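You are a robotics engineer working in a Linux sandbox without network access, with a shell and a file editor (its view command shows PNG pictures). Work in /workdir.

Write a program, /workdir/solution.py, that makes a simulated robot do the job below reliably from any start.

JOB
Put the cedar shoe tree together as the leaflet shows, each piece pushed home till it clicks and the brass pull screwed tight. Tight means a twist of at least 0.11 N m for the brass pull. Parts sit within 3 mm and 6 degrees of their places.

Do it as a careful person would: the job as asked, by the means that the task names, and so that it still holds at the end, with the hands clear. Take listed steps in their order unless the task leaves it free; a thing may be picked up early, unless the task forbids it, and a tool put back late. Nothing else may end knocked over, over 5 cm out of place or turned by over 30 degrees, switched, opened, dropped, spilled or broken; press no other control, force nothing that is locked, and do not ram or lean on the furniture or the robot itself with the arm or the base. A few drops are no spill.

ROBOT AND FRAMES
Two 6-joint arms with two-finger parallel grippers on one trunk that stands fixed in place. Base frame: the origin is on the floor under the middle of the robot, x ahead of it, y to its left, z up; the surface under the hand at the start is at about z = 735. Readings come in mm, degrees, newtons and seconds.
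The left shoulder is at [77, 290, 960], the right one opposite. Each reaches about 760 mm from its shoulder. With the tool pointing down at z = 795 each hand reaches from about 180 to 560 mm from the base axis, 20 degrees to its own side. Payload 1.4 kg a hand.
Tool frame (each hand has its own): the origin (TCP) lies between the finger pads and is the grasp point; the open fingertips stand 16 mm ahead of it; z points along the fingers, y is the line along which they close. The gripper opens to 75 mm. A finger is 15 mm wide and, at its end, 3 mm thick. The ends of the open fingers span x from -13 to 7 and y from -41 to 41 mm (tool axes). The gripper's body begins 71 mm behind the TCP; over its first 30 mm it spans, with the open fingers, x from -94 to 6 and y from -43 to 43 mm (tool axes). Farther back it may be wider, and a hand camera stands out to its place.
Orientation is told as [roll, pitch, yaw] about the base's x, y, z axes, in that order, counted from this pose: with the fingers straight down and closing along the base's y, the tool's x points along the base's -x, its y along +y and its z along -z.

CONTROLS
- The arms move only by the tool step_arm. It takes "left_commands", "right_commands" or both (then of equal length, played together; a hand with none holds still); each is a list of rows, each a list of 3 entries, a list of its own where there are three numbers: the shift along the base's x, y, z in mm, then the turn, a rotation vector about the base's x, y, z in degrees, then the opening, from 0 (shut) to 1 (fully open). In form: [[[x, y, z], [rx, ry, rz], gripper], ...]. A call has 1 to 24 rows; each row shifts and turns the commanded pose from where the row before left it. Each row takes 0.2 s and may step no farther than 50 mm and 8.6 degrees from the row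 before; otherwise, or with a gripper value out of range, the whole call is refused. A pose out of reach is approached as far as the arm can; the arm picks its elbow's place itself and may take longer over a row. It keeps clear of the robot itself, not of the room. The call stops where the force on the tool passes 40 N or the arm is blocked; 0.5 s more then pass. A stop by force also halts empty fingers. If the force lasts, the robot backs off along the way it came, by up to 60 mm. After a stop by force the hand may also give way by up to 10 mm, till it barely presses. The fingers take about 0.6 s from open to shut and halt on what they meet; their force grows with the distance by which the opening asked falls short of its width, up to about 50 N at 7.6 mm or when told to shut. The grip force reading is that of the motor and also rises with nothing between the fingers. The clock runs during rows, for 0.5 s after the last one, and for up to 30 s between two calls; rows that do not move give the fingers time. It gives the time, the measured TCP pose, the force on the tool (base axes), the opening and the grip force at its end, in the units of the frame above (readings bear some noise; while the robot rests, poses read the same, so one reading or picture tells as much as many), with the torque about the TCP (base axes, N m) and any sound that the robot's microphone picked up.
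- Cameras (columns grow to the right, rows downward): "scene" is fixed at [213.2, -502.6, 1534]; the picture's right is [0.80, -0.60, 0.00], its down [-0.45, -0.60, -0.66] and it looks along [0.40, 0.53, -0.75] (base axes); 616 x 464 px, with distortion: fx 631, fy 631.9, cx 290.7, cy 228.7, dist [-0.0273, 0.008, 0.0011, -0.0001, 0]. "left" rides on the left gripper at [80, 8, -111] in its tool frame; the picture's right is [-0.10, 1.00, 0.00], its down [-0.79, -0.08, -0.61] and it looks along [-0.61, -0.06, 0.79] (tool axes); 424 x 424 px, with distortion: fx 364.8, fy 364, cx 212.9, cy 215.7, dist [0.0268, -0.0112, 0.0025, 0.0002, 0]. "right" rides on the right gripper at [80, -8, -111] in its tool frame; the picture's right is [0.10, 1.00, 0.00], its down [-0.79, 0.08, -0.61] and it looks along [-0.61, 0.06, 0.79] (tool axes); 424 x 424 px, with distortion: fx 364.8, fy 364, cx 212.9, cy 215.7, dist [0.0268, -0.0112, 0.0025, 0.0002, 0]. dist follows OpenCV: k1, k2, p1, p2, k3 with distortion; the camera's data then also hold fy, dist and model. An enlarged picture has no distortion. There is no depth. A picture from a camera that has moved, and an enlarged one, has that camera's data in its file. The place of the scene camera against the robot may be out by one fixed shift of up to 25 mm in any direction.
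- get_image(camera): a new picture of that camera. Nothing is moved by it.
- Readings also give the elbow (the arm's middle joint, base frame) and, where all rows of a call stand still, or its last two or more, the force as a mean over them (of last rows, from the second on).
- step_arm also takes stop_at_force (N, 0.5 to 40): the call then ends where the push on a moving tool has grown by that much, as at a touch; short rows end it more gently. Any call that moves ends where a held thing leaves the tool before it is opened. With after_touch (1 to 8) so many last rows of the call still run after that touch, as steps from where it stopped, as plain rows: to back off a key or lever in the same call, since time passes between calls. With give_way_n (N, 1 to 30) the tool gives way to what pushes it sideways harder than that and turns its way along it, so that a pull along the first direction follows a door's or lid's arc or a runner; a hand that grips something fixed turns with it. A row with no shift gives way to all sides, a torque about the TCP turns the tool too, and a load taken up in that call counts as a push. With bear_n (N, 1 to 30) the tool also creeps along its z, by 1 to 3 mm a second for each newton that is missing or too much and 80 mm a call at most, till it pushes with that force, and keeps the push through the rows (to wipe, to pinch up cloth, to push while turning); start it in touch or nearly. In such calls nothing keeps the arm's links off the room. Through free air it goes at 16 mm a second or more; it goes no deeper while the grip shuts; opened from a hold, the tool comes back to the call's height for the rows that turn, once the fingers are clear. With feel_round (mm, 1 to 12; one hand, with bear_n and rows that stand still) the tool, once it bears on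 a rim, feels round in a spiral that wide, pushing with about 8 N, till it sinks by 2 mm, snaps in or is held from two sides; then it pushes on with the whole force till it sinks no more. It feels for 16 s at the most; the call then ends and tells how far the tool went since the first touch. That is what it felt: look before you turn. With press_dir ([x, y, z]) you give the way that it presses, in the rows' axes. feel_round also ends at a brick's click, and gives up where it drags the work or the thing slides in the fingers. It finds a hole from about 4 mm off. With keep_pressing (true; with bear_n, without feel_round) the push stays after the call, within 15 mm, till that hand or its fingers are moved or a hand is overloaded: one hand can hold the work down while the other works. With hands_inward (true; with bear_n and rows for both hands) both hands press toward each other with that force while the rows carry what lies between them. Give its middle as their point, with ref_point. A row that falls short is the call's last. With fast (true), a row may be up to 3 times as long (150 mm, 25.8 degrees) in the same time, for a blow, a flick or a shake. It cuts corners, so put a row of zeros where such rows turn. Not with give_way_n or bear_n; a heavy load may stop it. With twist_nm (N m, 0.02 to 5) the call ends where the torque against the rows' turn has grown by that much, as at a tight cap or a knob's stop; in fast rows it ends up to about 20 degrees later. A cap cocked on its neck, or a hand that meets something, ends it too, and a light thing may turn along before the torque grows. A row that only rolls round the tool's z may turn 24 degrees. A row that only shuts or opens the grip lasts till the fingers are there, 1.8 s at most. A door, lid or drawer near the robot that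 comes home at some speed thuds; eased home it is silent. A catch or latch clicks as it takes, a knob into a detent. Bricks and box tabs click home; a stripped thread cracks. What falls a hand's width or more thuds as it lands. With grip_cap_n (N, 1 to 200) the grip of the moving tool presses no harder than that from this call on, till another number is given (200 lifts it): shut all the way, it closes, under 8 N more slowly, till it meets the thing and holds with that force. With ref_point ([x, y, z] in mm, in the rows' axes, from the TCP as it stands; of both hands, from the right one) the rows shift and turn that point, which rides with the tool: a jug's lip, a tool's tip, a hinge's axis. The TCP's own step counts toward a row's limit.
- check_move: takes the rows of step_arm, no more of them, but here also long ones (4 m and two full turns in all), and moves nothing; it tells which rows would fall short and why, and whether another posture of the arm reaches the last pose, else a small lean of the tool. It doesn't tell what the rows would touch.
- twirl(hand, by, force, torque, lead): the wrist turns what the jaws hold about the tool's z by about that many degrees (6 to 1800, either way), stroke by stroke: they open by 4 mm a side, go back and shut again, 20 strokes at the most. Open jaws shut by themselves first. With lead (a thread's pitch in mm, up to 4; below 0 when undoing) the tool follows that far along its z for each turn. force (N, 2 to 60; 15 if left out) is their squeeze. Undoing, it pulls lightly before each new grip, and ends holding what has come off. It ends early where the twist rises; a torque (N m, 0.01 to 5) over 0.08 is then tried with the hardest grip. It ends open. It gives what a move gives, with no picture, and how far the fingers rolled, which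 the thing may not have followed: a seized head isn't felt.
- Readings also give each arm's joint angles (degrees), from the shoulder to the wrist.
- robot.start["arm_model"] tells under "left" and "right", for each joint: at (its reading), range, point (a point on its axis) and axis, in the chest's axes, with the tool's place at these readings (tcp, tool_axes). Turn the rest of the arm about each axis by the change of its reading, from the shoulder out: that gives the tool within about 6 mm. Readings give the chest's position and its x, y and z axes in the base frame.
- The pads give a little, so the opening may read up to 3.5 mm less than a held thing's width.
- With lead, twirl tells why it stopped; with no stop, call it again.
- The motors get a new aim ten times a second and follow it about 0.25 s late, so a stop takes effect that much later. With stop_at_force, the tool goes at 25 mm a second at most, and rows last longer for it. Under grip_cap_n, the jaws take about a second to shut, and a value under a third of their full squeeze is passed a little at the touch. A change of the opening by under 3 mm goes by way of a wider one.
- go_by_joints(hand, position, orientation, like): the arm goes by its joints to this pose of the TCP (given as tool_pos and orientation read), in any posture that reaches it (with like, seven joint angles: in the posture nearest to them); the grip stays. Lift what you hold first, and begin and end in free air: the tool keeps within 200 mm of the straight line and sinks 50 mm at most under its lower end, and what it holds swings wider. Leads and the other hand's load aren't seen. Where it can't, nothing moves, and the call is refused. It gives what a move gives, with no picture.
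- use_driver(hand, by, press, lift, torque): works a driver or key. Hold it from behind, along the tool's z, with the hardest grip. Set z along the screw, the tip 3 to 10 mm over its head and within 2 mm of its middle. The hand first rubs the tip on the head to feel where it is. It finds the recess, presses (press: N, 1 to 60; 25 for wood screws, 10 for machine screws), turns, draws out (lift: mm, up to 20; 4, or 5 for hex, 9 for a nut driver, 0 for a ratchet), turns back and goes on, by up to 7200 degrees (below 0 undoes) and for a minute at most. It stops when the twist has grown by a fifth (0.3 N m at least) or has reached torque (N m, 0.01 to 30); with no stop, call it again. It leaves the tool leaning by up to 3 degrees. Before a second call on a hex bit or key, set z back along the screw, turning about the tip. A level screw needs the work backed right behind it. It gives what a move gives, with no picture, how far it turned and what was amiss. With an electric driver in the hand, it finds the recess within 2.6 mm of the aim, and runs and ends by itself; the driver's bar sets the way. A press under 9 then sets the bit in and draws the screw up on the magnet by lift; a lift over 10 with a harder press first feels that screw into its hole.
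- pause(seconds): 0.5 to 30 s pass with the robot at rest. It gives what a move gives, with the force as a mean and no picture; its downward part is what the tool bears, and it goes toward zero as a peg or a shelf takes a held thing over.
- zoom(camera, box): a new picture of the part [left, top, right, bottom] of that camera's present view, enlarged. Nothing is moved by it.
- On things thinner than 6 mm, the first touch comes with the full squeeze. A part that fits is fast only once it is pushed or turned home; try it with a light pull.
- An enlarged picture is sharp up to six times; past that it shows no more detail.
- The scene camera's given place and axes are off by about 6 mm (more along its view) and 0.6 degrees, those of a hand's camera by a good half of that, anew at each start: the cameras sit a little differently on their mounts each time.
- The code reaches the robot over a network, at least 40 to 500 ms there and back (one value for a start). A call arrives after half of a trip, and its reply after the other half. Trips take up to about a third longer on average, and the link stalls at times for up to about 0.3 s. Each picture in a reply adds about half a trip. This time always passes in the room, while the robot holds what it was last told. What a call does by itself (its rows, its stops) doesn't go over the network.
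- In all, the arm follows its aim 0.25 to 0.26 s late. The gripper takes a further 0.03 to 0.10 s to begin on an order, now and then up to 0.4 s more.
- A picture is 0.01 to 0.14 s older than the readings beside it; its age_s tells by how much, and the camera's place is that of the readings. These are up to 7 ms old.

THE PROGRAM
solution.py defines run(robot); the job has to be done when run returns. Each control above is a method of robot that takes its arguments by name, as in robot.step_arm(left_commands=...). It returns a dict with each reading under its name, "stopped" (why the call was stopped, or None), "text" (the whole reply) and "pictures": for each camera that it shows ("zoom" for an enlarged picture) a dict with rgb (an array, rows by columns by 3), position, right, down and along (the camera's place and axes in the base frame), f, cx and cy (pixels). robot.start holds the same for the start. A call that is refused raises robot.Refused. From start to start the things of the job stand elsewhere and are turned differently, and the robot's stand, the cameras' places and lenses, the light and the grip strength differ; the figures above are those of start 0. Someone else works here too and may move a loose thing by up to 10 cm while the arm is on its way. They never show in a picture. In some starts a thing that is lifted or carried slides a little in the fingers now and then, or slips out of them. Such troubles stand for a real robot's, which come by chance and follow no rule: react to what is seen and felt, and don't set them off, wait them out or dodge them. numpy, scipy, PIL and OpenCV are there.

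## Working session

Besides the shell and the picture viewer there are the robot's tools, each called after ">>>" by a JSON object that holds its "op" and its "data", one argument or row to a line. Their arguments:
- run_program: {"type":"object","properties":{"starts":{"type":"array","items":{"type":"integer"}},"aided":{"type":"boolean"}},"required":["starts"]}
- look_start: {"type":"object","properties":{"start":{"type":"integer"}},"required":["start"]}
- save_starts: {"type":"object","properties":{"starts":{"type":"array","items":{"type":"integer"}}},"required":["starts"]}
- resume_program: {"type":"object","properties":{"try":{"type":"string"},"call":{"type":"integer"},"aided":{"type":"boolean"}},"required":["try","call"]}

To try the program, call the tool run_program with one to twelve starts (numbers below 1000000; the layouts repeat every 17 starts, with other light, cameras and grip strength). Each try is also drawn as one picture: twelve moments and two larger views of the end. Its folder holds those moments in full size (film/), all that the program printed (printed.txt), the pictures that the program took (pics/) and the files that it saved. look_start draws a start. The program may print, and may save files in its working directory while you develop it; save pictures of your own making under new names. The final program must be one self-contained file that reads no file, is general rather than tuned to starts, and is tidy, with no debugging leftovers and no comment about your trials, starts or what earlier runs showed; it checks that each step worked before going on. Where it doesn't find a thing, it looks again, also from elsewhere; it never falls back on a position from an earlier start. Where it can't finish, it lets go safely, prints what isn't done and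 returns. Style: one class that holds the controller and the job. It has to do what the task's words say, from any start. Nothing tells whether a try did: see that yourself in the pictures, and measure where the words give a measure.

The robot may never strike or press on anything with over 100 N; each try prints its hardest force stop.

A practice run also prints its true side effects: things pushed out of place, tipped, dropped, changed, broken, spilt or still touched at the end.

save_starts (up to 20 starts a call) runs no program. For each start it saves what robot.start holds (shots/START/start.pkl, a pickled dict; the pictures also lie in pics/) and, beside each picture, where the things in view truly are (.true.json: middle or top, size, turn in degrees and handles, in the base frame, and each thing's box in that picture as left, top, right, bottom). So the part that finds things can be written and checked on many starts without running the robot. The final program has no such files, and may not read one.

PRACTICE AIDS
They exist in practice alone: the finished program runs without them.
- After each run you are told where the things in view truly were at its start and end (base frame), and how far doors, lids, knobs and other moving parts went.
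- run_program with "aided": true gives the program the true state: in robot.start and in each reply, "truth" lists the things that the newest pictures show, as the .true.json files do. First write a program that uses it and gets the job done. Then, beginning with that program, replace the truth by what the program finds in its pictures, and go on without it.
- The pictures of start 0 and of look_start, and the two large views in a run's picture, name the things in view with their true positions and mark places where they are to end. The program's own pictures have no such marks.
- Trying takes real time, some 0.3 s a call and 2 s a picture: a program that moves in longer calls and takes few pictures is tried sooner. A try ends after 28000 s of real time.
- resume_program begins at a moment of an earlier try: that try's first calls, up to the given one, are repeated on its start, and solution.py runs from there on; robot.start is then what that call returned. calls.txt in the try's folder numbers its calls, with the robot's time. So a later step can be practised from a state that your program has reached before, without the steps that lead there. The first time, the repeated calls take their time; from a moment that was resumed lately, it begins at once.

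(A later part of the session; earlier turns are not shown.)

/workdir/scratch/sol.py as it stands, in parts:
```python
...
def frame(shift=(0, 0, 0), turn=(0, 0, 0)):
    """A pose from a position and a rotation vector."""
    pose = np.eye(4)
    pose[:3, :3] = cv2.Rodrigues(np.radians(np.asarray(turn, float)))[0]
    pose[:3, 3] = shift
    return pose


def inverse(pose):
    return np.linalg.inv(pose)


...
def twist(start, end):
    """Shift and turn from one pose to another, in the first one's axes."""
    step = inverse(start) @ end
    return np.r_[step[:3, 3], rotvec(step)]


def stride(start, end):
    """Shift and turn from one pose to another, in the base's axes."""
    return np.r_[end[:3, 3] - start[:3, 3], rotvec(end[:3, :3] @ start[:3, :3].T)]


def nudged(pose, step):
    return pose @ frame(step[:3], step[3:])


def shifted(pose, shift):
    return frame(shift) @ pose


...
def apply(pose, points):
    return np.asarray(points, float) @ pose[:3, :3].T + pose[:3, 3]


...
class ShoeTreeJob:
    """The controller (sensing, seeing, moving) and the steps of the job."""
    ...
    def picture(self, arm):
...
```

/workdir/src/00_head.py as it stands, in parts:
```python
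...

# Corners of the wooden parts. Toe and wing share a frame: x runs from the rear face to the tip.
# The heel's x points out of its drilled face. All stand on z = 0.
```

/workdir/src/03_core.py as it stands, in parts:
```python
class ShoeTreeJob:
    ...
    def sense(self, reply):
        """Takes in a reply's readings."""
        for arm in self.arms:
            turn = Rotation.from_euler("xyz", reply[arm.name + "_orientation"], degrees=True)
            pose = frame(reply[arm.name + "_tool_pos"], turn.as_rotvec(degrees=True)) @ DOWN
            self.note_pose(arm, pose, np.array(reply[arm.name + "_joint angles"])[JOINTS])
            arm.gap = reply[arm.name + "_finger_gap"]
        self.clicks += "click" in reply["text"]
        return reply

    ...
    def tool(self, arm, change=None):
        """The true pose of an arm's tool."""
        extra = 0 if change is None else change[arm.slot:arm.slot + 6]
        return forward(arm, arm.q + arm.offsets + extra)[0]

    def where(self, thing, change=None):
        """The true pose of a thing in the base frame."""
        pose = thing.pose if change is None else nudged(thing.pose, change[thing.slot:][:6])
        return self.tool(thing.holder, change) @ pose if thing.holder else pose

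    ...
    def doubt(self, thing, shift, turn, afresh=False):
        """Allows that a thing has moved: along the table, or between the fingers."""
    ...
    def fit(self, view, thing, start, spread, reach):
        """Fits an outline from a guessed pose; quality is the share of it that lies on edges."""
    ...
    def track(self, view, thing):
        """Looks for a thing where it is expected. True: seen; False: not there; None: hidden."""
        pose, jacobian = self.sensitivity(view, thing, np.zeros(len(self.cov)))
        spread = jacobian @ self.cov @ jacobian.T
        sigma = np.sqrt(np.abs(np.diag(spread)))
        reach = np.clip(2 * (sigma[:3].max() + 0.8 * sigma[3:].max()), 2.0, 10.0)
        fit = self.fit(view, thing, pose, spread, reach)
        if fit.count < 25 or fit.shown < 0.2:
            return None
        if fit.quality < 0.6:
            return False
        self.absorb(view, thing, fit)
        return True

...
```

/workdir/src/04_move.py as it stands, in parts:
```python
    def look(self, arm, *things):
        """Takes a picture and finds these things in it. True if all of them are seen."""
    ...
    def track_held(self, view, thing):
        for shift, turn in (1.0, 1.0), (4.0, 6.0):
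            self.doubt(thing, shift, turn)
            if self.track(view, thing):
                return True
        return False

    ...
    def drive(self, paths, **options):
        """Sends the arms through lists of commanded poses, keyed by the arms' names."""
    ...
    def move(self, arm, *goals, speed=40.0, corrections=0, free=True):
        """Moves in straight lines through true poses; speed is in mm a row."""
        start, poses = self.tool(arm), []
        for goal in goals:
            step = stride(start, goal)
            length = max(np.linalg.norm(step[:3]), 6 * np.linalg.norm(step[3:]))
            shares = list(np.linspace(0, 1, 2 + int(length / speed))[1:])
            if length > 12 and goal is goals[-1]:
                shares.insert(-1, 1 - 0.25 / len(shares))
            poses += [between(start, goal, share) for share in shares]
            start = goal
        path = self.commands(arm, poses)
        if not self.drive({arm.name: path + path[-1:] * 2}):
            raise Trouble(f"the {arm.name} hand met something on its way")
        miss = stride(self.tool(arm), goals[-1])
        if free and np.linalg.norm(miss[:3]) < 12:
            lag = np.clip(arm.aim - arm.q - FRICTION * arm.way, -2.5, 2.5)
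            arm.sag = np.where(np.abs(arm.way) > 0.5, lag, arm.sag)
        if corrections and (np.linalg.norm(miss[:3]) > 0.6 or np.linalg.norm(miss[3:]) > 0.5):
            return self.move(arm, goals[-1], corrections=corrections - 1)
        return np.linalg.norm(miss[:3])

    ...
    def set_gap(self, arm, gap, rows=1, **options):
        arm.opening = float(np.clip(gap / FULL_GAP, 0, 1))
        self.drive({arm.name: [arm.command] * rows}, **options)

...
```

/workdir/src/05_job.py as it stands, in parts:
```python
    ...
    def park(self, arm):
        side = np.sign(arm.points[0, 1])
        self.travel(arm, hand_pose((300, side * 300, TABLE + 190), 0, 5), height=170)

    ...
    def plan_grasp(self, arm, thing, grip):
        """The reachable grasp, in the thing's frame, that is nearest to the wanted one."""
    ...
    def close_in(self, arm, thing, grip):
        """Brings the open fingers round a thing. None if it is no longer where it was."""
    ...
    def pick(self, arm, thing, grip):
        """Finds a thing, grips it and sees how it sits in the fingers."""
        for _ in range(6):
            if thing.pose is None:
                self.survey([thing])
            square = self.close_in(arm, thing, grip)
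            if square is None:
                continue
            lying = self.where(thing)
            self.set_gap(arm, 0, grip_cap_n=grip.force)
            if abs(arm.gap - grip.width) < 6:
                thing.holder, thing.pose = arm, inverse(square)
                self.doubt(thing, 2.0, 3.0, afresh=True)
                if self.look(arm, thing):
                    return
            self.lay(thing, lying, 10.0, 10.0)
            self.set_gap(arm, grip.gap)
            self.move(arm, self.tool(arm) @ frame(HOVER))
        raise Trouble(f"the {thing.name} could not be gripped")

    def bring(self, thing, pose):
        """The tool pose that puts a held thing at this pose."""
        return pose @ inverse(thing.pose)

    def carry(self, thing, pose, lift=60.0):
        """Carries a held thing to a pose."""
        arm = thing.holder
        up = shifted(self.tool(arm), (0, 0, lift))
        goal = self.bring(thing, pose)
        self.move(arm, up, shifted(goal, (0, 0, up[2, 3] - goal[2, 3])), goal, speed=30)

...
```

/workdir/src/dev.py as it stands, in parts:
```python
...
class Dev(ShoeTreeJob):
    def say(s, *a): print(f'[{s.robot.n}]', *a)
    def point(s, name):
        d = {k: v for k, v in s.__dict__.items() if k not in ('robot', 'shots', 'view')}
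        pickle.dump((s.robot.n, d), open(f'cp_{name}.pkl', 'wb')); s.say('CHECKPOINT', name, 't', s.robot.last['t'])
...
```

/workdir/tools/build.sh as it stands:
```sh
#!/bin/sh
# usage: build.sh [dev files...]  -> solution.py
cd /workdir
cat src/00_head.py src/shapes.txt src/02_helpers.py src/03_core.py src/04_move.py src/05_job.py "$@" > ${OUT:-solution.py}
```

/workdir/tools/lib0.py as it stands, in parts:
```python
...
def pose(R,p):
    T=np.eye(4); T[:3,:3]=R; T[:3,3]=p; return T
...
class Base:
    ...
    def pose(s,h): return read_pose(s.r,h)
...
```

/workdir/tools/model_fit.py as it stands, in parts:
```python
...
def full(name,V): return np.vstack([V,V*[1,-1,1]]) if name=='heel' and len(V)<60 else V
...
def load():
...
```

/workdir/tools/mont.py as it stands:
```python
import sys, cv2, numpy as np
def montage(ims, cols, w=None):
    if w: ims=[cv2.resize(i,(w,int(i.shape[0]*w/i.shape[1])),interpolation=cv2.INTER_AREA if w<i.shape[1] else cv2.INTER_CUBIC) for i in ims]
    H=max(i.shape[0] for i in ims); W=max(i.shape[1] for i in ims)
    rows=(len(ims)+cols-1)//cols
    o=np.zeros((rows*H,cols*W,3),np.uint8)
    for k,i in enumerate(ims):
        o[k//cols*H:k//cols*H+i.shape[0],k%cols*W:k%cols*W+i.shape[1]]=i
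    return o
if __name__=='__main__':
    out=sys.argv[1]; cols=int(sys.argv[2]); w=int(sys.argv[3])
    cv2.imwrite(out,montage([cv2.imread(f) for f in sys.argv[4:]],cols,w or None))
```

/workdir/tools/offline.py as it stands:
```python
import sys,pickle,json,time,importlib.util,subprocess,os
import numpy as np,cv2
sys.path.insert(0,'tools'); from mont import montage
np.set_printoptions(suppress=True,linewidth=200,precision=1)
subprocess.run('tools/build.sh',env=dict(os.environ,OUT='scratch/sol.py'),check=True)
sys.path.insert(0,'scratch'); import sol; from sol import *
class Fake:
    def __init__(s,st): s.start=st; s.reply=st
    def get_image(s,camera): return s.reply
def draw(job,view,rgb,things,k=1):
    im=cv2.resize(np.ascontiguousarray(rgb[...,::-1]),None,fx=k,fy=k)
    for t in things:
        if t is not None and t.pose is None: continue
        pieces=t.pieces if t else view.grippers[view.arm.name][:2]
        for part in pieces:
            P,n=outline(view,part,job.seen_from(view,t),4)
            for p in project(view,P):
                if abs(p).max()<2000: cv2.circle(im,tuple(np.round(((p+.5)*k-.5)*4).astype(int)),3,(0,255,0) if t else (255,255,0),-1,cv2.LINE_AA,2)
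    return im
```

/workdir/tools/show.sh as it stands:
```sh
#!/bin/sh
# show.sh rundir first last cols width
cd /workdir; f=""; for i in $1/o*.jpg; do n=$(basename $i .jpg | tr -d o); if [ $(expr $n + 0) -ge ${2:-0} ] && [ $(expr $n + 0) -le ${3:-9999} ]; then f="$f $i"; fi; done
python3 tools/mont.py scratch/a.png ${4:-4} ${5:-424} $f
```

```bash
cd /workdir; python3 - <<'E'
p='src/04_move.py'; s=open(p).read()
s=s.replace("arm.sag = np.where(np.abs(arm.way) > 0.5, lag, arm.sag)","arm.sag = arm.sag + 0.5 * np.abs(arm.way) * (lag - arm.sag)")
s=s.replace("np.linalg.norm(miss[:3]) > 0.6 or","np.linalg.norm(miss[:3]) > 1.0 or")
s=s.replace("for shift, turn in (1.0, 1.0), (4.0, 6.0):","for shift, turn in (0.2, 0.2), (4.0, 6.0):")
open(p,'w').write(s)
p='src/03_core.py'; s=open(p).read()
s=s.replace('self.clicks += "click" in reply["text"]','self.clicks += "snap" in reply["text"] or "click" in reply["text"]')
s=s.replace("if fit.quality < 0.6:","if fit.quality < 0.7:")
open(p,'w').write(s)
p='src/05_job.py'; s=open(p).read()
s=s.replace("""                thing.holder, thing.pose = arm, inverse(square)
                self.doubt(thing, 2.0, 3.0, afresh=True)""","""                miss = twist(lying @ square, self.tool(arm)) * [1, 0, 1, 0, 1, 0]
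                thing.holder, thing.pose = arm, inverse(nudged(square, miss))
                self.doubt(thing, 1.0, 1.5, afresh=True)""")
open(p,'w').write(s)
p='src/00_head.py'; s=open(p).read()
s=s.replace("# Corners of the wooden","""TUBE_GRIP = Record(tip=(-8, 0, -8), yaws=(0,), leans=(28, 24, 20), clearance=40, gap=30, width=8,
                   force=45)
HOLD_GRIP = Record(tip=(84, 1, 5), yaws=(180, 174, 186), leans=(35, 30, 25), clearance=55, gap=75,
                   width=57, force=35)
HEEL_GRIP = Record(tip=(-22, 0, 8), yaws=(0, 6, -6, 12, -12), leans=(25, 20, 15, 10), clearance=60,
                   gap=75, width=52, force=35)

# Corners of the wooden""")
open(p,'w').write(s)
E
cat > src/x5.py <<'E'
RESUME='/workdir/runs/011_start2/cp_end.pkl'
def rel(j,t):
    T=inverse(j.where(j.toe))@j.where(t); r=np.r_[apply(T,[53.5,0,0]),np.degrees(T[1:3,0])]; j.say('REL tip,yaw,pitch', r); return r
def experiment(j):
    np.set_printoptions(precision=2,formatter={'float':lambda v:'%6.2f'%v})
    R,L=j.right,j.left
    j.toe.pieces=j.toe.pieces+j.wing.pieces; j.wing.pose=None
    j.move(R, shifted(j.tool(R),(0,0,20)))
    for d in [.02]*5+[.3]*8:
        r0=R.read; b=shifted(R.command,(0,-d,0)); j.drive({'right':[b]*3}); print(d,stride(r0,R.read))
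    np.set_printoptions(precision=1,formatter=None)
    j.park(R)
    t=j.tubes[1]; t.pose=t.pose@frame(turn=(0,0,180)); j.doubt(t,5,5,afresh=True)
    j.pick(L,t,TUBE_GRIP); j.point('tube')
    seat=lambda d,z=14: j.where(j.toe)@frame((d-53.5,1,z))
    j.carry(t,seat(-30,30),lift=40)
    j.look(L,t,j.toe); rel(j,t); j.point('behind')
    j.move(L,j.bring(t,seat(-8)),speed=10,corrections=2)
    j.look(L,t,j.toe); rel(j,t); j.point('before')
    g,sq=j.plan_grasp(R,j.toe,HOLD_GRIP); j.say('hold',twist(sq,g))
    j.close_in(R,j.toe,HOLD_GRIP); j.set_gap(R,0,grip_cap_n=35); j.doubt(j.toe,1.5,1.5)
    j.look(R,j.toe,t); rel(j,t)
    j.look(L,t,j.toe); rel(j,t); j.point('held')
E
tools/build.sh src/dev.py src/x5.py
```

```text
(no output)
```

>>> {"op": "resume_program", "data": {
  "try": "011_start2",
  "call": 79,
  "aided": true
}}

```text
start 2: the program ran to its end; ended at 130 s after 17 calls; force stops 0; side effects: none; picture: runs/013_start2/film.png
truly, at the start (base frame, mm): cedar toe block middle [549.0, -249.0, 761.0], turned -168.0 degrees; cedar side wing middle [442.0, -255.0, 759.0], turned -78.0 degrees; brass tube middle [459.0, -73.0, 753.0], turned -170.0 degrees; brass tube middle [498.0, -65.0, 753.0], turned -170.0 degrees; cedar heel block middle [518.0, 44.0, 760.0], turned 18.0 degrees; brass pull middle [443.0, -459.0, 749.0], turned -68.0 degrees; pivot pin middle [430.0, 128.0, 759.0], turned 180.0 degrees; last pin middle [430.0, 180.0, 773.0], turned 180.0 degrees; pin block middle [430.0, 180.0, 749.0], turned -90.0 degrees; pivot pin middle [430.0, 232.0, 759.0], turned 180.0 degrees; tube rest middle [479.0, -69.0, 744.0], turned -80.0 degrees; knurled nut middle [505.0, 175.0, 744.0], turned 180.0 degrees; tie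 bar middle [567.0, 175.0, 740.0], turned -88.0 degrees; shoe tree leaflet middle [690.0, -186.0, 868.0], turned -91.0 degrees
truly, at the end (base frame, mm): cedar toe block middle [371.0, -78.0, 761.0], turned -163.0 degrees; cedar side wing middle [330.0, -81.0, 759.0], turned -62.0 degrees; brass tube middle [459.0, -73.0, 753.0], turned -170.0 degrees; brass tube middle [498.0, -65.0, 753.0], turned -170.0 degrees; cedar heel block middle [518.0, 44.0, 760.0], turned 18.0 degrees; brass pull middle [443.0, -459.0, 749.0], turned -68.0 degrees; tube rest middle [479.0, -69.0, 744.0], turned -80.0 degrees; pivot pin middle [430.0, 128.0, 759.0], turned 180.0 degrees; last pin middle [430.0, 180.0, 773.0], turned 180.0 degrees; pin block middle [430.0, 180.0, 749.0], turned -90.0 degrees; tie bar middle [567.0, 175.0, 740.0], turned -88.0 degrees; shoe tree leaflet middle [690.0, -186.0, 868.0], turned -91.0 degrees
[80] move right to [344.60 -54.34 828.70] miss [ -0.38   0.47   0.49   0.04  -0.15   0.07]
0.02 [  0.00   0.00   0.10   0.00   0.00   0.00]
0.02 [  0.10   0.00   0.00   0.00   0.00   0.00]
0.02 [  0.00   0.10   0.10   0.00   0.00   0.00]
0.02 [  0.10   0.00   0.00   0.00   0.00   0.00]
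0.02 [ -0.40   0.60   0.30   0.10   0.03   0.10]
0.3 [  0.50  -0.50   0.00  -0.00   0.00  -0.10]
0.3 [  0.30  -0.50  -0.10   0.00   0.00   0.00]
0.3 [  0.30  -0.30   0.10   0.03  -0.09  -0.03]
0.3 [  0.30   0.20   0.50   0.00   0.00   0.00]
0.3 [  0.50  -0.50   0.60   0.03  -0.09  -0.03]
0.3 [ -0.20  -0.20   0.00   0.00   0.00   0.00]
0.3 [  0.70  -0.50   0.70   0.03  -0.09   0.07]
0.3 [  0.00   0.00   0.10   0.00   0.00   0.00]
[94] move right to [ 298.6 -300.   940.9] miss [ 1.3  1.   1.6  0.2 -0.6  0.5]
[95] move left to [439.7  11.7 831.3] miss [ 2.8  0.2  2.7 -0.3 -0.3  0.3]
[96] track left second tube: False q=0.68 shown=1.00 n=104  
[96] detect left second tube: True (array([459.3, -83.2, 753. ]), 100) 
Traceback (most recent call last):
  File "solution.py", line 911, in run
    try: experiment(job)
         ~~~~~~~~~~^^^^^
  File "solution.py", line 927, in experiment
    j.pick(L,t,TUBE_GRIP); j.point('tube')
    ~~~~~~^^^^^^^^^^^^^^^
  File "solution.py", line 782, in pick
    square = self.close_in(arm, thing, grip)
  File "solution.py", line 761, in close_in
    grasp, square = self.plan_grasp(arm, thing, grip)
                    ~~~~~~~~~~~~~~~^^^^^^^^^^^^^^^^^^
  File "solution.py", line 757, in plan_grasp
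    raise Trouble(f"the {thing.name} is out of reach")
RuntimeError: the second tube is out of reach
[96] CHECKPOINT end t 129.9
```

```bash
cd /workdir; tools/show.sh runs/013_start2 90 99 1 848
```

```text
(no output)
```

View /workdir/scratch/a.png

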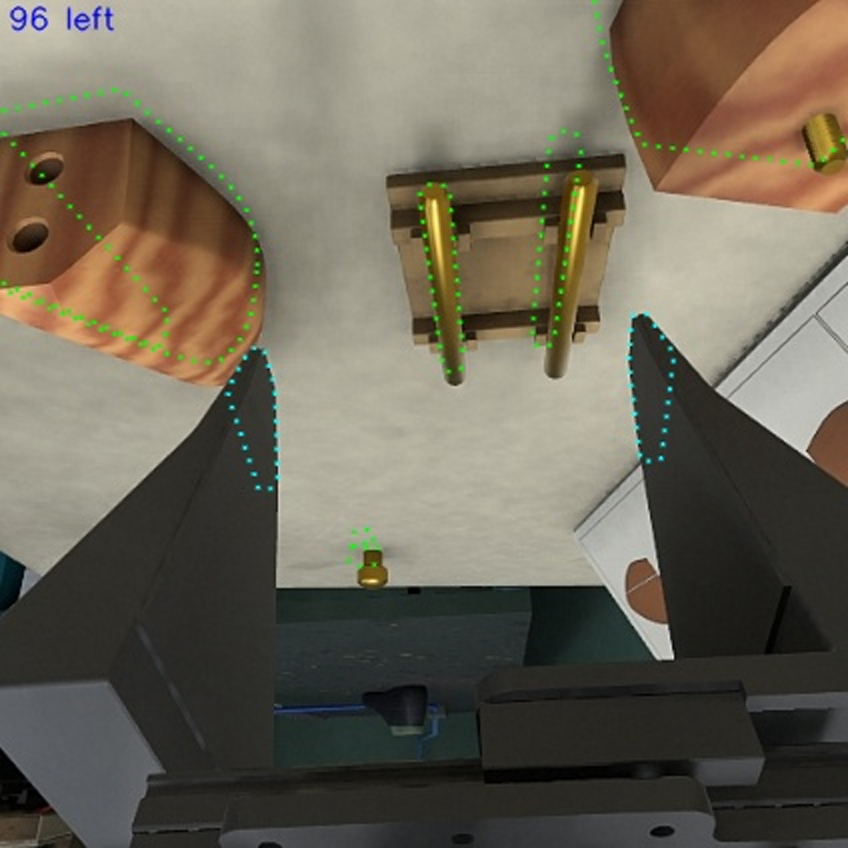

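```bash
cd /workdir; cat >> tools/offline.py <<'E'
def replay(path):
    before,r=pickle.load(open(path,'rb')); job=ShoeTreeJob.__new__(ShoeTreeJob); job.__dict__.update(pickle.loads(before))
    job.robot=Fake(r); name=list(r['pictures'])[0]; arm=getattr(job,name); view=job.picture(arm)
    return job,view,r['pictures'][name]['rgb']
E
cat > scratch/t6.py <<'E'
__import__('sys').path.insert(0,'tools')
from offline import *
job,view,rgb=replay('runs/013_start2/v096.pkl')
c=(slice(70,210),slice(185,325)); up=lambda a:cv2.resize(a,None,fx=4,fy=4,interpolation=cv2.INTER_NEAREST)
t=view.arm.table_colour; print(t)
sm=cv2.GaussianBlur(rgb.astype(np.float32),(0,0),.8)+6; r,g,b=(sm/t).transpose(2,0,1)
g3=lambda a,lo,hi:cv2.applyColorMap(np.clip((a-lo)/(hi-lo)*255,0,255).astype(np.uint8),cv2.COLORMAP_JET)
cv2.imwrite('scratch/a.png',np.hstack([up(rgb[c][...,::-1].copy()),up(g3(np.log(g/b),-.1,.9)[c]),up(g3(b,0,1.2)[c])]))
for y in range(100,195,10):
    x=int(217+(y-95)*10/95); print(y,rgb[y,x],np.log(g/b)[y,x].round(2),np.log(r/g)[y,x].round(2))
print('rest',rgb[140,250],np.log(g/b)[140,250],np.log(r/g)[140,250],rgb[112,250],np.log(g/b)[112,250])
E
python3 scratch/t6.py
```

```text
[185.  178.5 162. ]
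100 [240 211 117] 0.62 0.11
110 [254 233 128] 0.54 0.06
120 [244 212 104] 0.64 0.11
130 [215 181  85] 0.69 0.14
140 [151 124  52] 0.75 0.16
150 [112  91  34] 0.81 0.17
160 [88 70 24] 0.83 0.18
170 [80 65 26] 0.71 0.17
180 [68 57 27] 0.53 0.13
190 [66 58 37] 0.32 0.08
rest [135 112  79] 0.24098977 0.14020538 [147 122  85] 0.2401882
```

View /workdir/scratch/a.png

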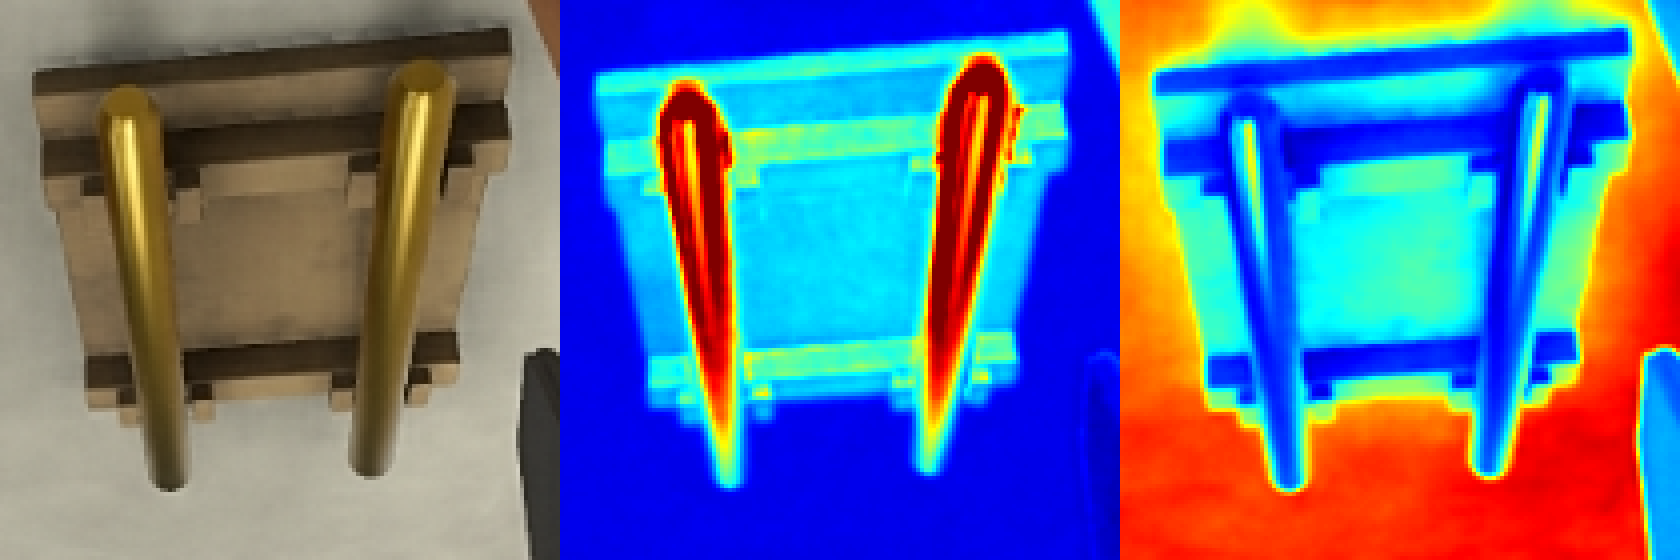

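```bash
cd /workdir; cat scratch/t1.py; cat scratch/t2.py | head -40; python3 - <<'E'
import json,glob,numpy as np,cv2,sys
sys.path.insert(0,'tools'); from mont import montage
ims=[]
for s in range(17):
    T={}
    for f in glob.glob(f'shots/{s}/pics/*.true.json'):
        d=json.load(open(f)); d=d if isinstance(d,list) else d.get('things',d)
        for t in d: T[(t['name'],tuple(np.round(t['centre'][:2],-1)))]=t
    im=np.full((330,500,3),255,np.uint8); P=lambda x,y:(int(250-y/2.2),int(330-(x-100)/2.2))
    for x in range(200,800,100): cv2.line(im,P(x,-550),P(x,550),(225,225,225)); cv2.putText(im,str(x),P(x,540),0,.3,(0,0,0))
    for y in range(-500,600,100): cv2.line(im,P(100,y),P(800,y),(225,225,225) if y else (150,150,150))
    for (n,_),t in T.items():
        c=t['centre']; sz=t['size']; b=cv2.boxPoints(((c[0],c[1]),(sz[0],sz[1]),t['yaw']))
        col=(0,0,200) if 'cedar' in n else (0,160,200) if 'brass' in n else (0,120,0) if 'rest' in n else (80,80,80)
        cv2.polylines(im,[np.array([P(*p) for p in b])],True,col)
    cv2.putText(im,str(s),(470,320),0,.6,(255,0,0)); ims.append(im)
ims.append(ims[0]*0+255)
cv2.imwrite('scratch/a.png',np.vstack([np.hstack(ims[i:i+3]) for i in range(0,18,3)]))
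E
```

```text
sys_path=__import__('sys').path.insert(0,'tools')
from offline import *
ims=[]
for s in map(int,sys.argv[1:]):
    st=pickle.load(open(f'shots/{s}/start.pkl','rb')); job=ShoeTreeJob(Fake(st))
    T={}
    for c in('scene','left','right'):
        for t in json.load(open(f'shots/{s}/pics/000_{c}.true.json'))['things']: T[t['name']]=t
    for arm in job.arms:
        if arm.read[1,3]<-400 or arm.read[1,3]>400: continue
        t0=time.time(); v=job.picture(arm); ok=job.track(v,None); out=[]
        for t in job.things:
            r=job.track(v,t) if t.pose is not None else job.detect(v,t)
            if r: out.append(t.name)
        print(s,arm.name,ok,arm.mount,arm.offsets,out,round(time.time()-t0,1))
        ims.append(draw(job,v,st['pictures'][arm.name]['rgb'],job.things+[None]))
cv2.imwrite('scratch/a.png',montage(ims,4,424))
__import__('sys').path.insert(0,'tools')
from offline import *
st=pickle.load(open('shots/6/start.pkl','rb')); job=ShoeTreeJob(Fake(st))
arm=job.right
for q in([0,40,120,30,90,0],[0,60,60,80,90,0],[0,70,40,88,90,0],[0,80,20,88,90,0],[0,40,120,30,90,50],[-30,40,120,30,90,0]):
    T=forward(arm,np.array(q,float))[0]; print(q,T[:3,3],T[:3,2],heading(T@DOWN))
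def truth(s):
    T={}
    for c in('scene','left','right'):
        for t in json.load(open(f'shots/{s}/pics/000_{c}.true.json'))['things']: T[t['name']]=t
    P={}
    for n,k,dy,c in(('toe','cedar toe block',78.3,(58,13,0)),('wing','cedar side wing',-40.7,(51,-27.4,0)),('heel','cedar heel block',-113.5,(-31.4,1.4,0)),('rest','tube rest',0,(0,0,0)),('pull','brass pull',0,(0,0,0))):
        t=T[k]; P[n]=on_table(*t['centre'][:2],t['yaw']+dy)@frame(-np.array(c))
    return P
if __name__=='__main__':
  for s in range(17):
    P=truth(s); out=[]
    for n,arm,tip,yaw,leans in(('toe',job.right,(37,11.5,6),180,(25,)),('wing',job.right,(33,-28.5,15),180,(20,)),('heel',job.left,(-25,0,12),0,(25,)),('rest',job.left,(-10,20,9),0,(25,)),('rest',job.left,(-10,-20,9),0,(25,))):
        ok=[]
        for lean in leans:
            for roll in sorted(range(-30,31,3),key=abs):
                G=P[n]@hand_pose(tip,yaw,lean,roll)
                if job.reachable(arm,G) and job.reachable(arm,G@frame((25,0,-95))): ok.append((lean,roll)); break
        out.append(f'{n} {ok}')
    print(s,*out)
```

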